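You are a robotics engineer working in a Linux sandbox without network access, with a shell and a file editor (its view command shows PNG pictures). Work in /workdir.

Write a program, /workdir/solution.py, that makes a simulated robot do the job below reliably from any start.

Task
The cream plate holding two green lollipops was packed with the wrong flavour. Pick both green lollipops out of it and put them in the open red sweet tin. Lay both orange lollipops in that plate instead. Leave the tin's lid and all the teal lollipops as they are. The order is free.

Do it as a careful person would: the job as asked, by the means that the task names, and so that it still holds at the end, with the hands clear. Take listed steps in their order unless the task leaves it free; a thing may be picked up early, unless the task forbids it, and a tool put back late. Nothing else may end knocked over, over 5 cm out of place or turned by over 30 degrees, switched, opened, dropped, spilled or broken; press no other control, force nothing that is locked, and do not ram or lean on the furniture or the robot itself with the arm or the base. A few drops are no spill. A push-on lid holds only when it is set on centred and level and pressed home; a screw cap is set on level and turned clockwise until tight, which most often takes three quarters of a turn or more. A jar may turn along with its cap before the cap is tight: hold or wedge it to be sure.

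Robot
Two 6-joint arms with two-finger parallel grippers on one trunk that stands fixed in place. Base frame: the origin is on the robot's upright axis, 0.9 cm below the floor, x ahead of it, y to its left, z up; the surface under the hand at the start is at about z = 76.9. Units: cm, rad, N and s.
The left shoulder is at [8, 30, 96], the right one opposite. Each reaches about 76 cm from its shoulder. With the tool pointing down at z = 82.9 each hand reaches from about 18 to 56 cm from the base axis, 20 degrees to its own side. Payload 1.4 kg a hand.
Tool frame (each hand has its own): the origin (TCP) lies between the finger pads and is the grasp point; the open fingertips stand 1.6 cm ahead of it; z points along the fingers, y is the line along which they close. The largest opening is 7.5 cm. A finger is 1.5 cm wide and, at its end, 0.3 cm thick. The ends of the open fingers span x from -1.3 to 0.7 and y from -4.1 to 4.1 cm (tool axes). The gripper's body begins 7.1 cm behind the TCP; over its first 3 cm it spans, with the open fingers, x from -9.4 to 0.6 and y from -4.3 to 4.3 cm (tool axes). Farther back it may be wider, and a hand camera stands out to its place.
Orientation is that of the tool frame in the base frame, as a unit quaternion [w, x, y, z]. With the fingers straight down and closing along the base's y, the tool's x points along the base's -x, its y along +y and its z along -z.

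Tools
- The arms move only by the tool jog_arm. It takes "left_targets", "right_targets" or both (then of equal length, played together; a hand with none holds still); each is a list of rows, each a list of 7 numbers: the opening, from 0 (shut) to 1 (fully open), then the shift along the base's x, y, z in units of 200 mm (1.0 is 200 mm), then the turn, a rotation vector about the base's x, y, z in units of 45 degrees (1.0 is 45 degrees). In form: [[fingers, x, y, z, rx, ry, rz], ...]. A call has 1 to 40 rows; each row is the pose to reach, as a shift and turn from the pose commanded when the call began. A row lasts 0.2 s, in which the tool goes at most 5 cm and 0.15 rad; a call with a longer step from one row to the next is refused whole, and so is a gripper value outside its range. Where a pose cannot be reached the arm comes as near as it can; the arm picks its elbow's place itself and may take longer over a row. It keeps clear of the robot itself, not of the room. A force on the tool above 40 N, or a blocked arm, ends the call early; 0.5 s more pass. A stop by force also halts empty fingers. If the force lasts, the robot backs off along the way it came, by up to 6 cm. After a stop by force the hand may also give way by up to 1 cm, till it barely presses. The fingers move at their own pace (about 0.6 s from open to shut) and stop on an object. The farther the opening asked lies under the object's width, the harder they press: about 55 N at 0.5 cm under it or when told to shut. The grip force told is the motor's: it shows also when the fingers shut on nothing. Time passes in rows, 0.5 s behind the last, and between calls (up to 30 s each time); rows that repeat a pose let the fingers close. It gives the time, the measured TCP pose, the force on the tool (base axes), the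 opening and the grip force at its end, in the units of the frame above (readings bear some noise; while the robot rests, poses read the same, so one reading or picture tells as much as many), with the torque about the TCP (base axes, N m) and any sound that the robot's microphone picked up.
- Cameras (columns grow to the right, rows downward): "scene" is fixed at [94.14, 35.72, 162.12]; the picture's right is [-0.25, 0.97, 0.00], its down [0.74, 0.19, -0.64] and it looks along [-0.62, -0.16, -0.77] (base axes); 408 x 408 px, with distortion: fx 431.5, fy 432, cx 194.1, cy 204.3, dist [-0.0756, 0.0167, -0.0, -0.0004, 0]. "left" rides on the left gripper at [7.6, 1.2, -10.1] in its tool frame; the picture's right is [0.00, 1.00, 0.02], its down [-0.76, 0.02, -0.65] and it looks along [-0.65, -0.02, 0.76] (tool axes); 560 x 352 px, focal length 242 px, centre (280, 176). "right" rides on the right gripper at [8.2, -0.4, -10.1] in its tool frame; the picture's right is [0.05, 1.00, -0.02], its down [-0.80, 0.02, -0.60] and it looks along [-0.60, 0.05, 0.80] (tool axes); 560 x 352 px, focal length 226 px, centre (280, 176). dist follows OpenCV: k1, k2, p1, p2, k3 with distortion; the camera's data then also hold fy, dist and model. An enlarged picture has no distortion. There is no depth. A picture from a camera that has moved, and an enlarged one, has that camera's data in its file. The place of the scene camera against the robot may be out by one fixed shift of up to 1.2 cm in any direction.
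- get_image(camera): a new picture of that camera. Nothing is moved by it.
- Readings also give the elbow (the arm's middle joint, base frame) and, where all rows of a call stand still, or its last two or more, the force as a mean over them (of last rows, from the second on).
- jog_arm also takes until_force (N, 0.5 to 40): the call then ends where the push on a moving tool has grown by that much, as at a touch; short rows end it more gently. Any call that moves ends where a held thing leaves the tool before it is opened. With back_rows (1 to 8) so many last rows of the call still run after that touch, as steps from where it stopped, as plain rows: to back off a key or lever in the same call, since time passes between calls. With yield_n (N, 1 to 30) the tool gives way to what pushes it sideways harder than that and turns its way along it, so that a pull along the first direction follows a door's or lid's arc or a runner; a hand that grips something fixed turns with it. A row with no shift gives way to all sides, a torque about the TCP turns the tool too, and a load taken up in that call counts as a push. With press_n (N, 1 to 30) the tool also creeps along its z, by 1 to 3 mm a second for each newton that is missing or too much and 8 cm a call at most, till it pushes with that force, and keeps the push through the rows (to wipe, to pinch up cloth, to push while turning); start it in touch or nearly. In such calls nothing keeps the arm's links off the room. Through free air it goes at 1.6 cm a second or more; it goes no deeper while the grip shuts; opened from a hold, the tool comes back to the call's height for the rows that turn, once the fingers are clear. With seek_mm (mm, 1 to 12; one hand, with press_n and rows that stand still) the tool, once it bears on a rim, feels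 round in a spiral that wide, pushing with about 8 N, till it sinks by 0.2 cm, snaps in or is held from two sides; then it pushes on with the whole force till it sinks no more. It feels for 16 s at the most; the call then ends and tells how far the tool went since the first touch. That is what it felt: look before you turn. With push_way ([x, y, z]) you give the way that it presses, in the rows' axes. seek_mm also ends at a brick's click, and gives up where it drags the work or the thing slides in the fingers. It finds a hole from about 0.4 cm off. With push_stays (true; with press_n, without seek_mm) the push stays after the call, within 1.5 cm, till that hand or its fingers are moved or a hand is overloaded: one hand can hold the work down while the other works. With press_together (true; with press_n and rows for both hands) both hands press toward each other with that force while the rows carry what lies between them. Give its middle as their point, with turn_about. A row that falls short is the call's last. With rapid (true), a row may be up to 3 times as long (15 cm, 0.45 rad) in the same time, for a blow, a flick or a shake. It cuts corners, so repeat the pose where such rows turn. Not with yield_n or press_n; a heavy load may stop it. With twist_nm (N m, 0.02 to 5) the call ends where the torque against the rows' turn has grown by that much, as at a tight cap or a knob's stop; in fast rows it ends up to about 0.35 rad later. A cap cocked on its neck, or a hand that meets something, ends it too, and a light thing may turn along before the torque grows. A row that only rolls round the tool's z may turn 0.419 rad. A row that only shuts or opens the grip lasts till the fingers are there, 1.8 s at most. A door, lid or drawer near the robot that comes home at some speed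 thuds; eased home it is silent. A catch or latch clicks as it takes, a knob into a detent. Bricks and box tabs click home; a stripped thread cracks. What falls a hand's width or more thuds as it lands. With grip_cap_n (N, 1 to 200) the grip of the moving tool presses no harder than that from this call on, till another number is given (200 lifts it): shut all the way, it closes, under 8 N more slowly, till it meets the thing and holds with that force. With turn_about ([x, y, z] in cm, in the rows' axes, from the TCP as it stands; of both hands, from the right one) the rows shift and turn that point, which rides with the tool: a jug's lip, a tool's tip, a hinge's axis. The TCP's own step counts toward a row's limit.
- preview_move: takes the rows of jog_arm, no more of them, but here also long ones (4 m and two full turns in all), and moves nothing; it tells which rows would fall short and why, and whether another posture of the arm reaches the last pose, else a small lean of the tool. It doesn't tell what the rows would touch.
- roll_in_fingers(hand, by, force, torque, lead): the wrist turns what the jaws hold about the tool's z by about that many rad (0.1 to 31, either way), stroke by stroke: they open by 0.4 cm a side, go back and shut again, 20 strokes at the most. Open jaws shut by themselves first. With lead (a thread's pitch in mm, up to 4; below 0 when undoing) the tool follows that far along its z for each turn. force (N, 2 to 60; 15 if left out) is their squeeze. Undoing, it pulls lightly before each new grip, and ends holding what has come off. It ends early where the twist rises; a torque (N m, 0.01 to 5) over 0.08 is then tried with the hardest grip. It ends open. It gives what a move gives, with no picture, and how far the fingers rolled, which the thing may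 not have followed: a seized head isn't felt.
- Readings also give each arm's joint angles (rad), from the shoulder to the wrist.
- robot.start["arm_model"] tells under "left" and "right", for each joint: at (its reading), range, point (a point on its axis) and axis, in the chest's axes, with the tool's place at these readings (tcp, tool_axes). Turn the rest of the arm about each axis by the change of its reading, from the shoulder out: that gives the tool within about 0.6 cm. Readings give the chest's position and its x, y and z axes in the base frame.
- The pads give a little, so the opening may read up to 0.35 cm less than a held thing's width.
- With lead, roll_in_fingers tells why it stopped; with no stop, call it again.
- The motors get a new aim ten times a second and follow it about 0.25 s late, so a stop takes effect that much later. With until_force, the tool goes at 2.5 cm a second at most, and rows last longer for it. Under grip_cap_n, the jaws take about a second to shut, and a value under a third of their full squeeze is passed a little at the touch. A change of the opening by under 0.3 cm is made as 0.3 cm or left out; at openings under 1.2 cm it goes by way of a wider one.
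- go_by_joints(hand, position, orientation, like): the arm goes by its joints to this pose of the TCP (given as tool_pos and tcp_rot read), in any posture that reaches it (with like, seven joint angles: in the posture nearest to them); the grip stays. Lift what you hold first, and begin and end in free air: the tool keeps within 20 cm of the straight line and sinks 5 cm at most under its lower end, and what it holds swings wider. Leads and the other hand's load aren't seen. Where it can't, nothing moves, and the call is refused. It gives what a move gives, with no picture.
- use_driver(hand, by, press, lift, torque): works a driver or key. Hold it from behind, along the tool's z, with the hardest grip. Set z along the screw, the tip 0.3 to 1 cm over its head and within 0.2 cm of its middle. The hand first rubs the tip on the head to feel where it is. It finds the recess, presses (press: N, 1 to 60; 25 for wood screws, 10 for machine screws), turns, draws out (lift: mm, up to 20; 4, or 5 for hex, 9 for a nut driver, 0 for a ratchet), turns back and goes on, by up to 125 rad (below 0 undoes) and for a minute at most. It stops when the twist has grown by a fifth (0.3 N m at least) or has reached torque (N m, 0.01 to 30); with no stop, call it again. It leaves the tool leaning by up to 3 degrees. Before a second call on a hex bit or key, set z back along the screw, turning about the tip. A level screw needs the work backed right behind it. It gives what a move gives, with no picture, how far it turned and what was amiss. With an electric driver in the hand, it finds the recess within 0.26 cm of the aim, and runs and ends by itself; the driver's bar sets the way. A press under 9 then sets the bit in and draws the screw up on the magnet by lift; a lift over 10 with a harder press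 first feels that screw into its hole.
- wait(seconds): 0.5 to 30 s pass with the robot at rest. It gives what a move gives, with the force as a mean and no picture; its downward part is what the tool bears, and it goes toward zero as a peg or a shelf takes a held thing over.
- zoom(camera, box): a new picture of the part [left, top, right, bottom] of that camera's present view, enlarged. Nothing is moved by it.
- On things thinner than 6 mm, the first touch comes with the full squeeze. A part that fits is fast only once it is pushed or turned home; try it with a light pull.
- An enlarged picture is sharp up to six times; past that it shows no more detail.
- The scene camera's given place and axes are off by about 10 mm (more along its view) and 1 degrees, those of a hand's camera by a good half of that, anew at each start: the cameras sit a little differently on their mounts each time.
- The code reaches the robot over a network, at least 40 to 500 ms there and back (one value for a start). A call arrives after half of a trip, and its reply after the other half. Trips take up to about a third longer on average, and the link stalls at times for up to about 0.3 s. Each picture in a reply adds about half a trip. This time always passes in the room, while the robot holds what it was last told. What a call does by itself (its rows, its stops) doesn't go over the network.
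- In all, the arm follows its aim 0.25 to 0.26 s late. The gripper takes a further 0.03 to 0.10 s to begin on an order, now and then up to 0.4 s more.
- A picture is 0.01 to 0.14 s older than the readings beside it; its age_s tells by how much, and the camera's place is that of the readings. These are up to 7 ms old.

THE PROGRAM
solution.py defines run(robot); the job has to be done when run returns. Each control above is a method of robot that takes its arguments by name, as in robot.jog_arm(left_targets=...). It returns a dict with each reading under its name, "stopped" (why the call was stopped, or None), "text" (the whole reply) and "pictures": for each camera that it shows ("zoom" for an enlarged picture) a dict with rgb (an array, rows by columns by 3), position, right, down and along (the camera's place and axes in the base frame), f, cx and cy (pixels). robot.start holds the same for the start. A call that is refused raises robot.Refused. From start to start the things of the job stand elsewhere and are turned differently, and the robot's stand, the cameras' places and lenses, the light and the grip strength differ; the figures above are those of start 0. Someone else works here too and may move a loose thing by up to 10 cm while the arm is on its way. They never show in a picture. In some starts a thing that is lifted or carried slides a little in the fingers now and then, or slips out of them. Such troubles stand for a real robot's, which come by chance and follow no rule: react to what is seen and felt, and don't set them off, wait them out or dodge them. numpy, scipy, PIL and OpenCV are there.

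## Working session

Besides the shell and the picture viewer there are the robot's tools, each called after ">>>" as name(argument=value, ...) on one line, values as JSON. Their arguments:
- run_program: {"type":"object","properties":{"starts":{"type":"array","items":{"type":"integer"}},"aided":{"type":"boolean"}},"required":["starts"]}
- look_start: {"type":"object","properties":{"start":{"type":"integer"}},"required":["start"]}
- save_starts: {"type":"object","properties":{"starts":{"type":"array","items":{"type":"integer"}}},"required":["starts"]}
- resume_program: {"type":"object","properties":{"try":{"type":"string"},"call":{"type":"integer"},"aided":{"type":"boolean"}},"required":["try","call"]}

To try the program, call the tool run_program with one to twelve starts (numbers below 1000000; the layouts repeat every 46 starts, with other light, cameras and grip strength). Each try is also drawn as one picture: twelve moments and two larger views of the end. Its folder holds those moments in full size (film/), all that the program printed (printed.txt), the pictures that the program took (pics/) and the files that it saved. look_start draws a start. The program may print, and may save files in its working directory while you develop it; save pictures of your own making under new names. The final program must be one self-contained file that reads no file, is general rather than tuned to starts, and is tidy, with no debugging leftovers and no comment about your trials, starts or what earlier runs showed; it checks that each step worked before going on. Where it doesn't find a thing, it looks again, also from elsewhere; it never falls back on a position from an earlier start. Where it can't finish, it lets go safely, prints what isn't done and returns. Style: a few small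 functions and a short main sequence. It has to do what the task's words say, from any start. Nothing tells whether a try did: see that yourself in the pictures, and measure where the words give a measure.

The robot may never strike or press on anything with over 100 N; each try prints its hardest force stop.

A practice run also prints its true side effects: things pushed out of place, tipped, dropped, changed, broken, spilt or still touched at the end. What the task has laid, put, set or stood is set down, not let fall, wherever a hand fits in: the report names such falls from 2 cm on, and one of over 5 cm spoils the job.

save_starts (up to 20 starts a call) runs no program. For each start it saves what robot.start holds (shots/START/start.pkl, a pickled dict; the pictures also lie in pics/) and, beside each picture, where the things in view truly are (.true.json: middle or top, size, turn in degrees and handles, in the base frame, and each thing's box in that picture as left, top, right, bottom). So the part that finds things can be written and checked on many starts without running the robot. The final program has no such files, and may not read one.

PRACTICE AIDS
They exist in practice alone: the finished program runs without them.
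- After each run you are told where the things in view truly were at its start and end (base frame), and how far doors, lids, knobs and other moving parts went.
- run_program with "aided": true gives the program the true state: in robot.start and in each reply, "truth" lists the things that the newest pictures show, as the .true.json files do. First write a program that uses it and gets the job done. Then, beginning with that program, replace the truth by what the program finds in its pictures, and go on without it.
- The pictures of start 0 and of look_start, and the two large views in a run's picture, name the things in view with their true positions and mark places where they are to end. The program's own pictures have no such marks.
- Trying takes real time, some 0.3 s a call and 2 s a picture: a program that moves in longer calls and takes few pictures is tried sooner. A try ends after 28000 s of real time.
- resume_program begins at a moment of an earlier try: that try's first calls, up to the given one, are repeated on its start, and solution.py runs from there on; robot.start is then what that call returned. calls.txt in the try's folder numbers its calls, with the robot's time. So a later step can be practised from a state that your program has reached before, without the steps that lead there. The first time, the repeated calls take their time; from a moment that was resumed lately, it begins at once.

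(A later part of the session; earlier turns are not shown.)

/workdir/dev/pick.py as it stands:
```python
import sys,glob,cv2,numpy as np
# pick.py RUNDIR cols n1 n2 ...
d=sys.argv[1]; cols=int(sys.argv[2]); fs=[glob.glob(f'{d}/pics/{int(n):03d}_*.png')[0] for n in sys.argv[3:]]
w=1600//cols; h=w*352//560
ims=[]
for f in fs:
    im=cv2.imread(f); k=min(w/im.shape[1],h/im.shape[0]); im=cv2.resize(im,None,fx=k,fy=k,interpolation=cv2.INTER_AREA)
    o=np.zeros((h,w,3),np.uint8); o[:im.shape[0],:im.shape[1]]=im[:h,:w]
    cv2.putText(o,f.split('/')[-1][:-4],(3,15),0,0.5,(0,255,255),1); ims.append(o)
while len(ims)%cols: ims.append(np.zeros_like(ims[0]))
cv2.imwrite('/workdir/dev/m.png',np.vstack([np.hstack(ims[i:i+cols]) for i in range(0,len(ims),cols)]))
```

>>> run_program(starts=[1,2,9,25,30,15,17,20], aided=true)

```text
start 1: the program ran to its end; ended at 224 s after 202 calls; force stops 0; side effects: none; picture: runs/014_start1/film.png
truly, at the start (base frame, cm): lollipop middle [54.7, 9.9, 76.4], turned 82.0 degrees; tin top [53.3, 30.3, 75.8], turned -88.0 degrees; lollipop middle [59.8, 10.0, 76.4], turned 81.0 degrees; lollipop middle [46.1, -16.8, 75.8], turned -26.0 degrees; plate middle [57.0, 9.0, 77.1], turned -9.0 degrees; lollipop middle [66.5, -27.6, 75.8], turned -109.0 degrees; sweet tin middle [53.3, 30.3, 79.4], turned -88.0 degrees; lollipop middle [53.4, 31.6, 79.4], turned 142.0 degrees; lollipop middle [53.6, 28.9, 78.6], turned -133.0 degrees; lollipop middle [53.2, 29.4, 77.0], turned -153.0 degrees
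truly, at the end (base frame, cm): lollipop middle [52.8, 30.8, 80.9], turned 172.0 degrees; tin top [53.3, 30.3, 75.8], turned -88.0 degrees; lollipop middle [52.7, 30.7, 80.1], turned 171.0 degrees; lollipop middle [55.3, 6.7, 76.2], turned -79.0 degrees; plate middle [57.3, 7.9, 77.1], turned -19.0 degrees; lollipop middle [60.6, 6.0, 76.5], turned -110.0 degrees; lollipop gift pack middle [40.3, -62.2, 89.4], turned -19.0 degrees; lollipop gift pack middle [40.3, -61.9, 85.4], turned 166.0 degrees; lollipop gift pack middle [40.4, -61.4, 81.4], turned -24.0 degrees; sweet tin middle [53.3, 30.3, 79.4], turned -88.0 degrees; lollipop middle [53.4, 31.7, 79.3], turned 142.0 degrees; lollipop middle [53.6, 28.9, 78.5], turned -133.0 degrees; lollipop gift pack middle [40.5, -61.4, 77.4], turned 166.0 degrees; lollipop middle [53.1, 31.0, 77.7], turned 162.0 degrees; lollipop middle [53.2, 29.4, 77.0], turned -153.0 degrees; lollipop middle [53.0, 30.3, 76.2], turned -178.0 degrees
Done.
t 222.3

start 2: the program ran to its end; ended at 334 s after 312 calls; force stops 0; side effects: none; picture: runs/014_start2/film.png
truly, at the start (base frame, cm): lollipop middle [44.8, -19.3, 76.1], turned -22.0 degrees; lollipop middle [42.9, -24.2, 76.1], turned -21.0 degrees; lollipop middle [35.5, -39.9, 75.5], turned 26.0 degrees; plate middle [42.4, -21.2, 76.8], turned -112.0 degrees; lollipop middle [47.5, -42.8, 75.5], turned -106.0 degrees; lollipop gift pack middle [35.3, -65.0, 89.1], turned -3.0 degrees; lollipop gift pack middle [35.3, -64.7, 85.1], turned -178.0 degrees; lollipop gift pack middle [35.2, -64.3, 81.1], turned -8.0 degrees; lollipop gift pack middle [35.2, -64.3, 77.1], turned -178.0 degrees; lollipop middle [44.1, 3.6, 79.1], turned 137.0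 degrees; sweet tin middle [44.0, 2.3, 79.1], turned -93.0 degrees; lollipop middle [44.1, 0.8, 78.3], turned -138.0 degrees; lollipop middle [43.8, 3.0, 77.5], turned 157.0 degrees; lollipop middle [43.8, 1.4, 76.7], turned -158.0 degrees; lid middle [62.1, 11.3, 77.3], turned -85.0 degrees; lollipop gift pack middle [62.7, -66.8, 97.1], turned 7.0 degrees
truly, at the end (base frame, cm): lollipop middle [44.8, 2.1, 79.8], turned -175.0 degrees; lollipop middle [43.4, 2.6, 80.6], turned 180.0 degrees; lollipop middle [45.1, -19.2, 76.2], turned -18.0 degrees; plate middle [42.6, -21.2, 76.8], turned -111.0 degrees; lollipop middle [43.5, -23.7, 75.9], turned -2.0 degrees; lollipop gift pack middle [35.3, -65.0, 89.1], turned -3.0 degrees; lollipop gift pack middle [35.3, -64.7, 85.1], turned -178.0 degrees; lollipop gift pack middle [35.2, -64.3, 81.1], turned -8.0 degrees; lollipop gift pack middle [35.2, -64.3, 77.1], turned -178.0 degrees
Done.
t 332.7

start 9: the program ran to its end; ended at 402 s after 374 calls; force stops 0; side effects: none; picture: runs/014_start9/film.png
truly, at the start (base frame, cm): lollipop middle [48.5, 2.9, 77.5], turned -26.0 degrees; tin top [42.8, 22.5, 76.8], turned -90.0 degrees; lollipop middle [47.5, -2.0, 77.4], turned -9.0 degrees; lollipop middle [35.4, -22.1, 76.8], turned 153.0 degrees; plate middle [46.5, 0.9, 78.1], turned -100.0 degrees; lollipop middle [49.1, -22.7, 76.8], turned -77.0 degrees; lollipop middle [42.9, 23.8, 80.4], turned 140.0 degrees; sweet tin middle [42.8, 22.5, 80.4], turned -90.0 degrees; lollipop middle [43.0, 21.0, 79.6], turned -135.0 degrees; lollipop middle [42.5, 23.2, 78.8], turned 160.0 degrees; lollipop middle [42.6, 21.6, 78.0], turned -155.0 degrees; lollipop middle [42.4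, 22.5, 77.2], turned -180.0 degrees; lollipop gift pack middle [35.6, -56.4, 82.4], turned -42.0 degrees; lollipop gift pack middle [35.4, -56.8, 86.4], turned 148.0 degrees; lollipop gift pack middle [35.6, -56.4, 78.4], turned 148.0 degrees; lid middle [67.5, 25.8, 78.6], turned -138.0 degrees
truly, at the end (base frame, cm): lollipop middle [41.6, 22.9, 81.3], turned -172.0 degrees; lollipop middle [41.8, 20.3, 81.6], turned 172.0 degrees; lollipop middle [44.1, 1.0, 77.3], turned 113.0 degrees; plate middle [46.6, 1.0, 78.1], turned -97.0 degrees; lollipop middle [50.2, 2.0, 77.6], turned -59.0 degrees; lollipop gift pack middle [35.2, -57.0, 90.4], turned -37.0 degrees; lollipop gift pack middle [35.4, -56.8, 86.4], turned 148.0 degrees; lollipop gift pack middle [35.6, -56.4, 82.4], turned -42.0 degrees; lollipop middle [42.1, 23.6, 80.4], turned 142.0 degrees; sweet tin middle [41.6, 21.5, 80.4], turned -85.0 degrees; lollipop middle [42.1, 20.5, 79.6], turned -132.0 degrees; lollipop gift pack middle [35.6, -56.4, 78.4], turned 148.0 degrees; lollipop middle [41.5, 22.5, 78.8], turned 163.0 degrees; lollipop middle [41.6, 20.8, 78.0], turned -151.0 degrees; lollipop middle [41.3, 21.5, 77.2], turned -175.0 degrees
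Done.
t 401.4

start 25: the program ran to its end; ended at 370 s after 288 calls; force stops 0; side effects: none; picture: runs/014_start25/film.png
truly, at the start (base frame, cm): lollipop middle [56.7, 8.3, 77.8], turned -8.0 degrees; tin top [50.8, 30.5, 77.2], turned -92.0 degrees; lollipop middle [55.9, 3.1, 77.8], turned -7.0 degrees; lollipop middle [41.0, -15.4, 77.2], turned 75.0 degrees; plate middle [54.8, 5.9, 78.5], turned -98.0 degrees; lollipop middle [58.3, -22.5, 77.2], turned -126.0 degrees; sweet tin middle [50.8, 30.5, 80.8], turned -92.0 degrees; lollipop middle [51.0, 31.8, 80.8], turned 138.0 degrees; lollipop middle [51.0, 29.1, 80.0], turned -137.0 degrees; lollipop middle [50.6, 31.2, 79.2], turned 158.0 degrees; lollipop middle [50.6, 29.7, 78.4], turned -157.0 degrees; lollipop middle [50.5, 30.5, 77.6], turned 178.0 degrees; lid middle [67.5, 40.0, 79.0], turned -95.0 degrees
truly, at the end (base frame, cm): lollipop middle [50.4, 30.7, 81.5], turned 174.0 degrees; lollipop middle [50.5, 30.7, 82.3], turned 173.0 degrees; lollipop middle [53.1, 2.5, 77.7], turned 151.0 degrees; plate middle [54.9, 4.7, 78.5], turned -99.0 degrees; lollipop middle [53.3, 7.1, 77.8], turned -174.0 degrees; sweet tin middle [50.8, 30.5, 80.8], turned -92.0 degrees; lollipop middle [51.0, 31.8, 80.7], turned 138.0 degrees; lollipop middle [51.0, 29.1, 79.9], turned -137.0 degrees; lollipop middle [50.6, 31.2, 79.1], turned 158.0 degrees; lollipop gift pack middle [37.5, -68.5, 90.8], turned 45.0 degrees; lollipop middle [50.6, 29.7, 78.3], turned -157.0 degrees; lollipop middle [50.5, 30.5, 77.6], turned 178.0 degrees; lollipop gift pack middle [37.2, -68.3, 86.8], turned -130.0 degrees; lollipop gift pack middle [36.9, -68.1, 82.8], turned 40.0 degrees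; lollipop gift pack middle [36.9, -68.0, 78.8], turned -130.0 degrees
Done.
t 368.6

start 30: the program ran to its end; ended at 430 s after 320 calls; force stops 0; side effects: none; picture: runs/014_start30/film.png
truly, at the start (base frame, cm): lollipop middle [63.1, 1.4, 76.9], turned -27.0 degrees; lollipop middle [61.1, -3.4, 76.9], turned -22.0 degrees; lollipop middle [51.9, -19.8, 76.2], turned 59.0 degrees; plate middle [60.7, -0.4, 77.5], turned -112.0 degrees; lollipop middle [69.1, -23.6, 76.2], turned -16.0 degrees; sweet tin middle [60.3, 23.9, 79.8], turned -93.0 degrees
truly, at the end (base frame, cm): lollipop middle [60.3, 23.8, 80.6], turned -177.0 degrees; lollipop middle [60.6, 23.9, 81.4], turned -167.0 degrees; lollipop middle [62.2, 0.9, 76.9], turned 140.0 degrees; plate middle [60.3, -1.4, 77.5], turned -100.0 degrees; lollipop middle [59.7, -4.0, 76.7], turned -35.0 degrees; lollipop gift pack middle [36.4, -69.4, 89.8], turned -50.0 degrees; lollipop gift pack middle [37.0, -69.2, 85.8], turned 135.0 degrees; lollipop gift pack middle [37.6, -68.9, 81.8], turned -55.0 degrees; lollipop gift pack middle [37.8, -68.9, 77.8], turned 135.0 degrees; sweet tin middle [60.3, 23.9, 79.8], turned -93.0 degrees
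Done.
t 428.6

start 15: the program ran to its end; ended at 225 s after 192 calls; force stops 0; side effects: none; picture: runs/014_start15/film.png
truly, at the start (base frame, cm): lollipop middle [46.3, 11.4, 76.3], turned 79.0 degrees; tin top [44.9, 32.5, 75.7], turned -89.0 degrees; lollipop middle [51.4, 10.4, 76.3], turned 80.0 degrees; lollipop middle [41.6, -13.5, 75.7], turned 179.0 degrees; plate middle [48.6, 9.4, 77.0], turned -10.0 degrees; lollipop middle [57.7, -14.0, 75.7], turned -65.0 degrees; lollipop middle [45.0, 33.8, 79.3], turned 141.0 degrees; sweet tin middle [44.9, 32.5, 79.3], turned -89.0 degrees; lollipop middle [45.2, 31.1, 78.5], turned -134.0 degrees; lollipop middle [44.7, 33.2, 77.7], turned 161.0 degrees; lollipop middle [44.8, 31.7, 76.9], turned -154.0 degrees; lollipop middle [44.6, 32.5, 76.1], turned -179.0 degrees
truly, at the end (base frame, cm): lollipop middle [44.3, 32.6, 80.8], turned -176.0 degrees; lollipop middle [44.5, 32.5, 80.0], turned -175.0 degrees; lollipop middle [47.5, 11.0, 76.3], turned 74.0 degrees; plate middle [49.7, 9.0, 77.0], turned -15.0 degrees; lollipop middle [52.9, 9.1, 76.4], turned -75.0 degrees; sweet tin middle [44.9, 32.5, 79.3], turned -89.0 degrees; lollipop middle [45.0, 33.9, 79.2], turned 141.0 degrees; lollipop middle [45.2, 31.1, 78.4], turned -134.0 degrees; lollipop gift pack middle [36.7, -63.4, 89.3], turned 32.0 degrees; lollipop gift pack middle [36.5, -63.1, 85.3], turned -143.0 degrees; lollipop gift pack middle [36.2, -62.8, 81.3], turned 27.0 degrees; lollipop gift pack middle [36.2, -62.8, 77.3], turned -143.0 degrees
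Done.
t 224.1

start 17: the program ran to its end; ended at 226 s after 196 calls; force stops 0; side effects: none; picture: runs/014_start17/film.png
truly, at the start (base frame, cm): lollipop middle [53.7, 0.5, 77.0], turned -179.0 degrees; tin top [56.7, 25.6, 76.3], turned -92.0 degrees; lollipop middle [53.6, 5.8, 77.0], turned -178.0 degrees; lollipop middle [48.1, -15.8, 76.3], turned 60.0 degrees; plate middle [55.2, 3.2, 77.6], turned 91.0 degrees; lollipop middle [58.1, -31.4, 76.3], turned -139.0 degrees; sweet tin middle [56.7, 25.6, 79.9], turned -92.0 degrees; lollipop middle [56.9, 26.9, 79.9], turned 138.0 degrees; lollipop middle [57.0, 24.2, 79.1], turned -137.0 degrees; lollipop middle [56.5, 26.3, 78.3], turned 158.0 degrees
truly, at the end (base frame, cm): lollipop middle [56.9, 25.7, 80.7], turned -179.0 degrees; lollipop middle [56.4, 25.6, 81.5], turned -168.0 degrees; lollipop middle [52.2, 0.8, 76.9], turned -85.0 degrees; plate middle [54.8, 2.4, 77.6], turned 96.0 degrees; lollipop middle [57.8, 0.2, 77.3], turned -121.0 degrees; lollipop gift pack middle [40.8, -65.5, 89.9], turned -6.0 degrees; lollipop gift pack middle [40.8, -65.2, 85.9], turned 179.0 degrees; lollipop gift pack middle [40.8, -64.7, 81.9], turned -11.0 degrees; lollipop gift pack middle [40.8, -64.7, 77.9], turned 179.0 degrees; sweet tin middle [56.8, 25.6, 79.9], turned -92.0 degrees; lollipop middle [57.6, 26.4, 79.9], turned 147.0 degrees; lollipop middle [57.7, 23.9, 79.1], turned -131.0 degrees; lollipop middle [57.0, 26.3, 78.3], turned 158.0 degrees; lollipop middle [56.7, 24.7, 77.5], turned -157.0 degrees; lollipop middle [56.4, 25.6, 76.7], turned 178.0 degrees
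Done.
t 224.8

start 20: the program ran to its end; ended at 211 s after 197 calls; force stops 0; side effects: none; picture: runs/014_start20/film.png
truly, at the start (base frame, cm): lollipop middle [58.4, -4.2, 77.1], turned 169.0 degrees; tin top [49.8, 23.2, 76.4], turned -89.0 degrees; lollipop middle [59.4, 0.9, 77.1], turned 170.0 degrees; lollipop middle [43.9, -24.1, 76.4], turned -123.0 degrees; plate middle [60.4, -1.9, 77.7], turned 80.0 degrees; lollipop middle [60.5, -19.4, 76.4], turned -3.0 degrees; sweet tin middle [49.8, 23.2, 80.0], turned -89.0 degrees; lollipop middle [50.0, 24.5, 80.0], turned 141.0 degrees; lollipop middle [50.1, 21.8, 79.2], turned -134.0 degrees; lollipop middle [49.6, 23.9, 78.4], turned 161.0 degrees; lollipop middle [49.7, 22.4, 77.6], turned -154.0 degrees
truly, at the end (base frame, cm): lollipop middle [50.5, 22.9, 81.6], turned 179.0 degrees; lollipop middle [50.3, 22.9, 80.8], turned 179.0 degrees; lollipop middle [59.2, -3.1, 76.9], turned -57.0 degrees; plate middle [60.3, -2.1, 77.7], turned 81.0 degrees; lollipop middle [64.1, -1.3, 77.2], turned -66.0 degrees; lollipop gift pack middle [44.8, -59.6, 90.0], turned -1.0 degrees; lollipop gift pack middle [44.8, -59.3, 86.0], turned -176.0 degrees; lollipop gift pack middle [44.8, -58.8, 82.0], turned -6.0 degrees; sweet tin middle [49.8, 23.2, 80.0], turned -89.0 degrees; lollipop middle [50.2, 24.5, 80.0], turned 140.0 degrees; lollipop middle [49.7, 23.9, 78.4], turned 161.0 degrees; lollipop gift pack middle [44.8, -58.8, 78.0], turned -176.0 degrees
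Done.
t 209.4
```

```bash
cd /workdir && for s in 1 2 9 25 30 15 17 20; do echo == $s $(grep -c shut runs/014_start$s/log.txt) picks; grep -E "MISS|STOPPED|SOUND|camera error|lifted 0.0|in tin.*\] *$" runs/014_start$s/log.txt | grep -v " over " | sed 's/down \(\[[^]]*\]\).*| /down \1 /' | cut -c1-200; done; echo; grep -E "tin|pale|MISS|lifted" runs/014_start9/log.txt | grep -v WORLD | cut -c1-250
```

```text
== 1 4 picks
   15 camera error [-0.01 -0.32  0.42]
   26 camera error [-0.23 -0.75  1.23]
   73   down [ 0.04 -0.04  0.38] true-head [-0.36  0.15 -0.21] yaw 172.0 tilt 7 in tin [1.63 0.   5.1 ]
  120   down [0.02 0.   0.4 ] true-head [-0.47  0.07 -0.25] yaw 172.0 tilt 3 in tin [1.63 0.1  5.8 ]
== 2 7 picks
   11 camera error [ 0.94 -0.23 -0.24]
   22 camera error [-1.21 -0.1   0.9 ]
   96 STOPPED ['stopped in row 4 (right hand): the held thing left the tool; the commanded pose is now the measured one']
  102 MISS 1
  193   down [-0.02  0.    0.51] true-head [ 0.08 -0.66 -0.42] yaw -180.0 tilt 1 in tin [1.45 0.3  4.9 ]
  239   down [0.06 0.08 0.52] true-head [ 0.12 -0.77 -0.85] yaw 180.0 tilt 1 in tin [1.55 0.3  5.4 ]
== 9 9 picks
   14 camera error [-0.73  0.41  0.52]
   25 camera error [-0.06  0.02 -0.06]
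   66 STOPPED ['stopped in row 1 (right hand): the held thing left the tool; the commanded pose is now the measured one']
   66 MISS 1
  145 STOPPED ['stopped in row 4 (right hand): the held thing left the tool; the commanded pose is now the measured one']
  150 MISS 1
  199 MISS 2
  285   down [0.52 0.82 0.91] true-head [-0.56  0.32 -0.9 ] yaw 138.0 tilt 2 in tin [2.1  0.56 3.9 ]
  329   down [-0.02 -0.01  0.42] true-head [ 0.12 -0.   -0.13] yaw 176.0 tilt 1 in tin [ 2.04 -0.05  5.7 ]
  354 STOPPED ['stopped in row 3 (right hand): the held thing left the tool; the commanded pose is now the measured one']
  354   lifted 0.0 | true-head [-0.69  0.32 -2.43] yaw -78.0 tilt 0
  354 MISS 1
== 25 6 picks
   16 camera error [ 0.29 -0.49  0.17]
   28 camera error [0.34 0.47 0.14]
  141   down [ 0.06 -0.    0.52] true-head [-0.12  0.17  0.01] yaw 174.0 tilt 0 in tin [ 1.84 -0.02  4.9 ]
  253   down [0.06 0.01 0.53] true-head [-0.13  0.14 -0.02] yaw 173.0 tilt 2 in tin [ 1.83 -0.06  5.7 ]
== 30 6 picks
   17 camera error [-0.67 -0.09  0.54]
   30 camera error [-0.16  0.21  0.74]
  164   down [ 0.12 -0.    0.35] true-head [ 0.19  0.38 -0.19] yaw -176.0 tilt 1 in tin [1.94 0.15 4.7 ]
  298   down [0.09 0.01 0.52] true-head [ 0.57  0.45 -0.14] yaw -167.0 tilt 3 in tin [2.39 0.48 5.6 ]
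== 15 4 picks
   16 camera error [0.25 0.19 0.01]
   27 camera error [0.36 0.31 0.05]
   74   down [ 0.05 -0.    0.43] true-head [ 0.06 -0.41  0.14] yaw -175.0 tilt 2 in tin [1.74 0.09 4.8 ]
  116   down [ 0.09 -0.05  0.4 ] true-head [-0.21 -0.37  0.01] yaw -176.0 tilt 1 in tin [1.54 0.35 5.5 ]
== 17 4 picks
   16 camera error [0.17 0.05 0.02]
   28 camera error [-0.61 -0.23  0.18]
   73   down [ 0.2  -0.02  0.44] true-head [-0.11  0.39 -0.61] yaw -177.0 tilt 2 in tin [2.15 0.31 4.7 ]
  117   down [ 0.03 -0.04  0.34] true-head [-0.31  0.38 -0.18] yaw -166.0 tilt 2 in tin [1.79 0.42 5.5 ]
  217 STOPPED ["right hand out of reach, approached as far as the arm can: row 1 (row 1: the arm can't take that pose from this posture; short by 0.0 cm and 0.052 rad)"]
== 20 4 picks
   16 camera error [-1.24  0.18  1.48]
   26 camera error [-0.1   0.31  0.44]
   66   down [ 0.32 -0.06  0.52] true-head [ 0.41 -0.14  0.05] yaw 179.0 tilt 2 in tin [ 2.65 -0.34  4.8 ]
  106   down [ 0.23 -0.06  0.51] true-head [ 0.66 -0.06 -0.04] yaw 179.0 tilt 2 in tin [ 2.95 -0.24  5.6 ]

   52   lifted 0.16 | true-head [-0.97  0.25 -0.05] yaw -27.0 tilt 9
   66 MISS 1
   94   lifted 0.16 | true-head [-0.44  0.16 -0.77] yaw -8.0 tilt 16
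  122 plan green [ 60.48 -26.88  76.77   1.66] ('right', 117, 'tin') [180.  18.  20.] cost 3.3
  143   lifted 0.16 | true-head [-0.24  0.44  0.01] yaw 90.0 tilt 3
  150   scene tin [-0.1   0.07 -0.09] q 1.26
  150   pale 0.81
  150 MISS 1
  159 plan green [ 37.93 -11.31  76.2    2.24] ('left', 105, 'tin') [180.  10.  10.] cost 0.4
  180   lifted 0.16 | true-head [ 0.43  0.77 -0.76] yaw 127.0 tilt 1
  183   scene tin [-0.07 -0.09 -0.06] q 1.30
  199 MISS 2
  223   lifted 0.16 | true-head [0.3  0.38 0.09] yaw 152.0 tilt 0
  248 plan green [ 60.93 -25.22  76.17   1.96] ('right', 117, 'tin') [180.  18.  20.] cost 3.3
  267   lifted 0.16 | true-head [-0.1   0.1   0.11] yaw 109.0 tilt 3
  272   scene tin [-0.08  0.06 -0.05] q 1.26
  272   pale 0.95
  274   pale 0.92
  274   over yaw 180 lean [180.  18.  30.] cost 2.0 | true-head [-0.36  1.1  -0.3 ] yaw -177.0 tilt 2 in tin [ 1.55  0.61 11.5 ]
  285   down [0.52 0.82 0.91] 0.16 1.3/0.2/1.9 1.2/0.4/1.8 1.0/0.8/2.2 0.9/0.9/3.7 0.9/1.0/3.5 0.9/1.0/4.6 0.9/1.0/6.8 | true-head [-0.56  0.32 -0.9 ] yaw 138.0 tilt 2 in tin [2.1  0.56 3.9 ]
  296 plan green [ 38.09 -11.49  76.32   2.23] ('left', 104, 'tin') [180.  10.   0.] cost 0.2
  316   lifted 0.16 | true-head [ 0.23  0.53 -0.63] yaw 127.0 tilt 1
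  320   scene tin [-0.03 -0.02  0.01] q 1.36
  320   pale 0.96
  322   pale 0.98
  322   over yaw 180 lean [180.  10.   0.] cost 0.0 | true-head [ 0.1  -0.13 -0.2 ] yaw 176.0 tilt 1 in tin [ 2.54 -0.35 12.1 ]
  329   down [-0.02 -0.01  0.42] 0.16 4.9/0.0/2.0 3.9/0.1/2.8 2.9/0.1/1.0 1.8/0.0/2.2 1.4/0.1/2.1 0.9/0.0/2.1 0.4/0.0/2.1 | true-head [ 0.12 -0.   -0.13] yaw 176.0 tilt 1 in tin [ 2.04 -0.05  5.7 ]
  354   lifted 0.0 | true-head [-0.69  0.32 -2.43] yaw -78.0 tilt 0
  354 MISS 1
  378   lifted 0.16 | true-head [-0.09  0.31  0.42] yaw -77.0 tilt 2
```

```bash
cd /workdir && sed -n '/^ *28 /,/^ *290 /p' runs/014_start9/log.txt | grep -v WORLD | cut -c1-230; sed -n 1,200p runs/014_start9/log.txt | grep -v WORLD | cut -c1-230 | head -60; echo; grep -v WORLD runs/014_start2/log.txt | cut -c1-230 | sed -n 3,30p
```

```text
   14 camera error [-0.73  0.41  0.52]
   25 camera error [-0.06  0.02 -0.06]
   29 plan green [47.35  1.7  76.86 -0.42] ('right', 17, 'table') [ 0. 10. 10.] cost 6.7
   38   seen far [ 1.21 -0.05 -0.23] [-8.  3. -7.]
   40   seen close [0.39 0.36 0.55] [-1.  2. -6.]
   51   shut [0.02 0.07 0.1 ] F 4.3 3.1/0.1/1.1 2.5/0.0/1.0 1.2/0.0/1.9 0.9/0.1/0.9 0.4/0.1/1.8 0.2/0.1/3.2 0.1/0.1/5.3
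   52   lifted 0.16 | true-head [-0.97  0.25 -0.05] yaw -27.0 tilt 9
   62   over yaw 90 lean [ 0. 10.  0.] cost 7.7 | true-head [ 1.31 -0.18 -1.76] yaw 95.0 tilt 42
   66 STOPPED ['stopped in row 1 (right hand): the held thing left the tool; the commanded pose is now the measured one']
   66 MISS 1
   72 plan green [47.87 -2.94 77.16  6.17] ('right', 38, 'table') [ 0. 25.  0.] cost 5.9
   82   seen far [ 0.03 -0.12 -1.04] [-4.  1. -5.]
   84   seen close [-0.04  0.4   0.62] [-2.  2. -7.]
   93   shut [0.18 0.21 0.48] F 2.7 3.9/0.0/-0.4 3.3/0.2/1.6 2.3/0.1/1.0 1.3/0.0/2.3 0.7/0.0/1.0 0.5/0.1/3.3 0.5/0.1/5.3
   94   lifted 0.16 | true-head [-0.44  0.16 -0.77] yaw -8.0 tilt 16
  105   over yaw 120 lean [ 0. 25.  0.] cost 5.0 | true-head [ 0.52  1.07 -0.65] yaw 123.0 tilt 18
  112   down [0.21 0.16 0.71] 0.16 4.4/0.0/3.1 3.5/0.1/0.8 2.4/0.0/1.9 1.6/0.1/3.8 1.1/0.2/1.5 0.8/0.3/4.1 0.7/0.3/6.4 | true-head [ 0.5   1.12 -0.24] yaw 123.0 tilt 7
  122 plan green [ 60.48 -26.88  76.77   1.66] ('right', 117, 'tin') [180.  18.  20.] cost 3.3
  132   seen far [-1.51  0.03 -0.73] [-6. -1.  2.]
  134   seen close [ 0.51 -0.32  0.13] [-1. -1.  3.]
  142   shut [ 0.02 -0.3   0.49] F 4.9 4.0/0.1/-0.2 3.3/0.2/2.7 2.3/0.1/0.7 1.2/0.1/1.4 0.8/0.1/1.7 0.5/0.1/3.9 0.5/0.1/5.2
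  143   lifted 0.16 | true-head [-0.24  0.44  0.01] yaw 90.0 tilt 3
  145 STOPPED ['stopped in row 4 (right hand): the held thing left the tool; the commanded pose is now the measured one']
  150   scene tin [-0.1   0.07 -0.09] q 1.26
  150   aim 16.0 [ 0.47  0.03 -0.59] q 1.32
  150   pale 0.81
  150 MISS 1
  159 plan green [ 37.93 -11.31  76.2    2.24] ('left', 105, 'tin') [180.  10.  10.] cost 0.4
  167   seen far [-2.06 -0.04  2.03] [3. 2. 0.]
  169   seen close [-0.22 -0.43 -0.47] [-0.  2. -0.]
  178   shut [-0.16  0.07 -0.19] F 3.4 1.9/0.1/1.6 1.6/0.2/0.4 0.9/0.1/1.0 0.9/0.2/0.7 0.2/0.1/1.9 -0.0/0.2/1.6 -0.2/0.2/6.3
  180   lifted 0.16 | true-head [ 0.43  0.77 -0.76] yaw 127.0 tilt 1
  183   scene tin [-0.07 -0.09 -0.06] q 1.30
  183   aim 16.0 None q 0.66
  188   over yaw 180 lean [180.  10.  10.] cost 0.1 | true-head [ 0.39  0.72 -0.75] yaw 128.0 tilt 1
  196   down [ 0.11 -0.05 -0.33] 0.16 1.8/0.1/1.7 1.2/0.1/1.0 0.8/0.1/2.4 0.3/0.1/1.6 -0.1/0.1/1.3 -0.3/0.1/3.5 -0.3/0.1/4.8 | true-head [ 0.4   0.81 -0.77] yaw 127.0 tilt 1
  199 MISS 2
  205 plan orange [ 37.09 -22.64  76.17   2.68] ('right', 93, 'plate') [180.   0.   0.] cost 0.0
  211   seen far [-2.21  0.43  0.1 ] [-6. -2.  2.]
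  213   seen close [ 0.45 -0.04  0.1 ] [ 0. -3.  1.]
  222   shut [0.   0.3  0.41] F 8.2 3.4/0.2/-2.1 3.0/0.3/3.0 1.9/0.0/0.9 1.4/0.1/2.7 0.9/0.1/1.7 0.4/0.0/3.2 0.4/0.0/7.1
  223   lifted 0.16 | true-head [0.3  0.38 0.09] yaw 152.0 tilt 0
  228   scene plate [ 0.01 -0.01  0.03] q 1.67
  230   over yaw 105 lean [180.   0.   0.] cost 0.0 | true-head [-0.12  0.73 -0.02] yaw 109.0 tilt 4
  236   down [0.12 0.1  0.91] 0.16 5.1/0.1/1.6 4.0/0.1/1.2 3.1/0.1/0.7 2.0/0.1/1.5 1.2/0.1/1.9 1.1/0.1/2.2 0.9/0.1/4.6 | true-head [-0.08  0.64  0.04] yaw 109.0 tilt 0
  248 plan green [ 60.93 -25.22  76.17   1.96] ('right', 117, 'tin') [180.  18.  20.] cost 3.3
  257   seen far [-2.07  0.36  0.06] [-6. -3.  3.]
  258   seen close [ 0.56 -0.39 -0.03] [-0. -3.  2.]
  266   shut [-0.05 -0.3   0.43] F 4.5 3.9/0.1/0.8 3.2/0.2/2.4 2.3/0.1/2.7 1.2/0.0/1.9 0.7/0.1/1.7 0.4/0.1/3.9 0.4/0.1/6.5
  267   lifted 0.16 | true-head [-0.1   0.1   0.11] yaw 109.0 tilt 3
  272   scene tin [-0.08  0.06 -0.05] q 1.26
  272   aim 16.0 [0.09 0.02 0.1 ] q 1.31
  272   pale 0.95
  274   aim 11.5 [0.24 0.07 0.04] q 1.30
  274   pale 0.92
  274   over yaw 180 lean [180.  18.  30.] cost 2.0 | true-head [-0.36  1.1  -0.3 ] yaw -177.0 tilt 2 in tin [ 1.55  0.61 11.5 ]
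  285   down [0.52 0.82 0.91] 0.16 1.3/0.2/1.9 1.2/0.4/1.8 1.0/0.8/2.2 0.9/0.9/3.7 0.9/1.0/3.5 0.9/1.0/4.6 0.9/1.0/6.8 | true-head [-0.56  0.32 -0.9 ] yaw 138.0 tilt 2 in tin [2.1  0.56 3.9 ]
  296 plan green [ 38.09 -11.49  76.32   2.23] ('left', 104, 'tin') [180.  10.   0.] cost 0.2
  303   seen far [-2.24 -0.1   1.96] [3. 1. 0.]
  304   seen close [-0.33 -0.29 -0.46] [ 0.  1. -1.]

   26 plan green [ 43.84 -22.96  76.82   5.91] ('right', 5, 'table') [0. 0. 0.] cost 5.5
   33   seen far [-0.46 -0.74 -0.96] [ 0. -0.  2.]
   36   seen close [-0.18 -0.41  0.  ] [-1. -2. -1.]
   47   shut [-0.11  0.14 -0.07] F 5.3 2.0/0.0/1.6 1.6/0.1/1.9 1.0/0.0/0.2 0.6/0.0/2.8 0.2/0.1/2.2 0.1/0.1/4.1 -0.0/0.1/4.8
   48   lifted 0.19 | true-head [-0.25  0.16  0.02] yaw -22.0 tilt 3
   54   over yaw 300 lean [ 0.  0. 10.] cost 4.2 | true-head [-0.16 -0.19 -0.28] yaw -60.0 tilt 13
   63   down [0.07 0.05 0.27] 0.19 2.6/0.0/1.4 1.7/0.0/2.6 1.3/0.1/2.1 0.7/0.1/1.7 0.6/0.0/2.5 0.4/0.0/2.9 0.2/0.1/4.5 | true-head [-0.1  -0.29 -0.09] yaw -60.0 tilt 6
   73 plan green [56.28 -8.24 75.89  5.22] ('right', 103, 'tin') [180.  10. -10.] cost 0.9
   81   seen far [-0.79  0.57 -0.29] [1. 1. 1.]
   83   seen close [-0.21  0.   -0.22] [0. 2. 1.]
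   93   shut [0.09 0.14 0.42] F 4.9 3.1/0.2/0.6 2.1/0.1/1.5 1.3/0.1/0.7 0.6/0.1/1.0 0.4/0.0/3.7 0.4/0.0/3.2 0.4/0.0/5.8
   94   lifted 0.16 | true-head [ 0.01 -0.69 -0.48] yaw -59.0 tilt 3
   96 STOPPED ['stopped in row 4 (right hand): the held thing left the tool; the commanded pose is now the measured one']
  102   scene tin [-0.13  0.07 -0.15] q 1.45
  102   aim 16.0 [-0.6   0.51  0.29] q 0.83
  102   pale 0.27
  102 MISS 1
  110 plan green [ 45.15 -19.23  75.93  -0.39] ('right', 6, 'table') [ 0.  0. 10.] cost 4.2
  117   seen far [ 0.04  0.31 -0.24] [-0. -1.  2.]
  120   seen close [-0.28 -0.36  0.03] [-3. -1.  1.]
  129   shut [ 0.08 -0.01  0.26] F 7.3 2.9/0.0/1.0 2.2/0.3/1.2 1.2/0.0/1.6 0.7/0.1/2.3 0.3/0.1/1.3 0.2/0.1/3.6 0.2/0.1/6.1
  130   lifted 0.16 | true-head [-0.48  0.01 -0.21] yaw -26.0 tilt 2
  137   over yaw 270 lean [ 0.  0. 10.] cost 3.9 | true-head [-0.21  0.71 -0.19] yaw -89.0 tilt 2
  146   down [ 0.07 -0.01  0.36] 0.16 3.0/0.0/1.4 2.0/0.1/0.4 1.6/0.0/1.5 1.0/0.1/2.6 0.4/0.0/1.6 0.4/0.0/3.0 0.3/0.1/5.5 | true-head [-0.24  0.75 -0.19] yaw -89.0 tilt 2
  155 plan green [ 56.19 -36.36  75.71   4.73] ('right', 104, 'tin') [180.  10.   0.] cost 0.3
  163   seen far [-0.25  0.14 -0.41] [ 1. -0.  1.]
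  164   seen close [-0.11 -0.12  0.08] [ 0. -1.  0.]
  174   shut [0.11 0.4  0.17] F 4.2 3.5/0.2/2.2 2.4/0.1/0.5 1.4/0.0/1.5 1.0/0.0/2.4 0.3/0.0/1.1 0.2/0.1/2.6 0.2/0.1/5.3
```

```bash
cd /workdir && awk '($2>181 && $2<184) || ($2>273 && $2<287)' runs/014_start9/calls.txt | grep get_image; ls runs/014_start9/pics/*.png | xargs -n1 basename | tr '\n' ' '; cat dev/fits.py
```

```text
155 183.4 s get_image
156 183.8 s get_image
245 274.1 s get_image
246 274.4 s get_image
261 285.2 s get_image
000_left.png 000_right.png 000_scene.png 011_left.png 013_left.png 020_right.png 022_right.png 026_scene.png 027_zoom.png 028_zoom.png 029_zoom.png 030_zoom.png 034_right.png 036_right.png 050_right.png 058_right.png 068_scene.png 069_zoom.png 070_zoom.png 071_zoom.png 072_zoom.png 077_right.png 079_right.png 092_right.png 099_right.png 110_right.png 118_scene.png 119_zoom.png 120_zoom.png 121_zoom.png 122_zoom.png 127_right.png 129_right.png 141_right.png 146_scene.png 147_right.png 153_scene.png 154_zoom.png 155_zoom.png 156_zoom.png 157_zoom.png 160_left.png 163_left.png 177_left.png 180_scene.png 181_left.png 184_left.png 196_left.png 203_scene.png 204_zoom.png 205_zoom.png 206_zoom.png 207_zoom.png 210_right.png 212_right.png 224_right.png 228_scene.png 231_right.png 240_right.png 248_scene.png 249_zoom.png 250_zoom.png 251_zoom.png 252_zoom.png 256_right.png 258_right.png 270_right.png 273_scene.png 274_right.png 276_right.png 277_right.png 292_right.png 300_scene.png 301_zoom.png 302_zoom.png 303_zoom.png 306_left.png 308_left.png 323_left.png 326_scene.png 327_left.png 329_left.png 330_left.png 339_left.png 345_scene.png 346_zoom.png 347_zoom.png 350_right.png 352_right.png 363_right.png 367_scene.png 368_zoom.png 369_zoom.png 372_right.png 374_right.png 384_right.png 388_scene.png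 391_right.png 402_right.png 408_scene.png 409_zoom.png import sys,pickle,cv2,numpy as np
# fits.py 'cond' run...
L=[]
for d in sys.argv[2:]:
    for t,n,q,j,sh in pickle.load(open(d+'/fits.pkl','rb')):
        hand=sh[:2]==(352,560)
        if eval(sys.argv[1]):
            im=cv2.imdecode(j,1); cv2.putText(im,d.split('start')[-1],(235,160),0,0.45,(0,255,255),1); L.append(im)
L=L[:36]; print(len(L))
while len(L)%6: L.append(np.zeros_like(L[0]))
cv2.imwrite('/workdir/dev/m.png',np.vstack([np.hstack(L[i:i+6]) for i in range(0,len(L),6)]))
```

```bash
cd /workdir && python3 dev/pick.py runs/014_start9 3 181 277 292 327 339 58
```

```text
(no output)
```

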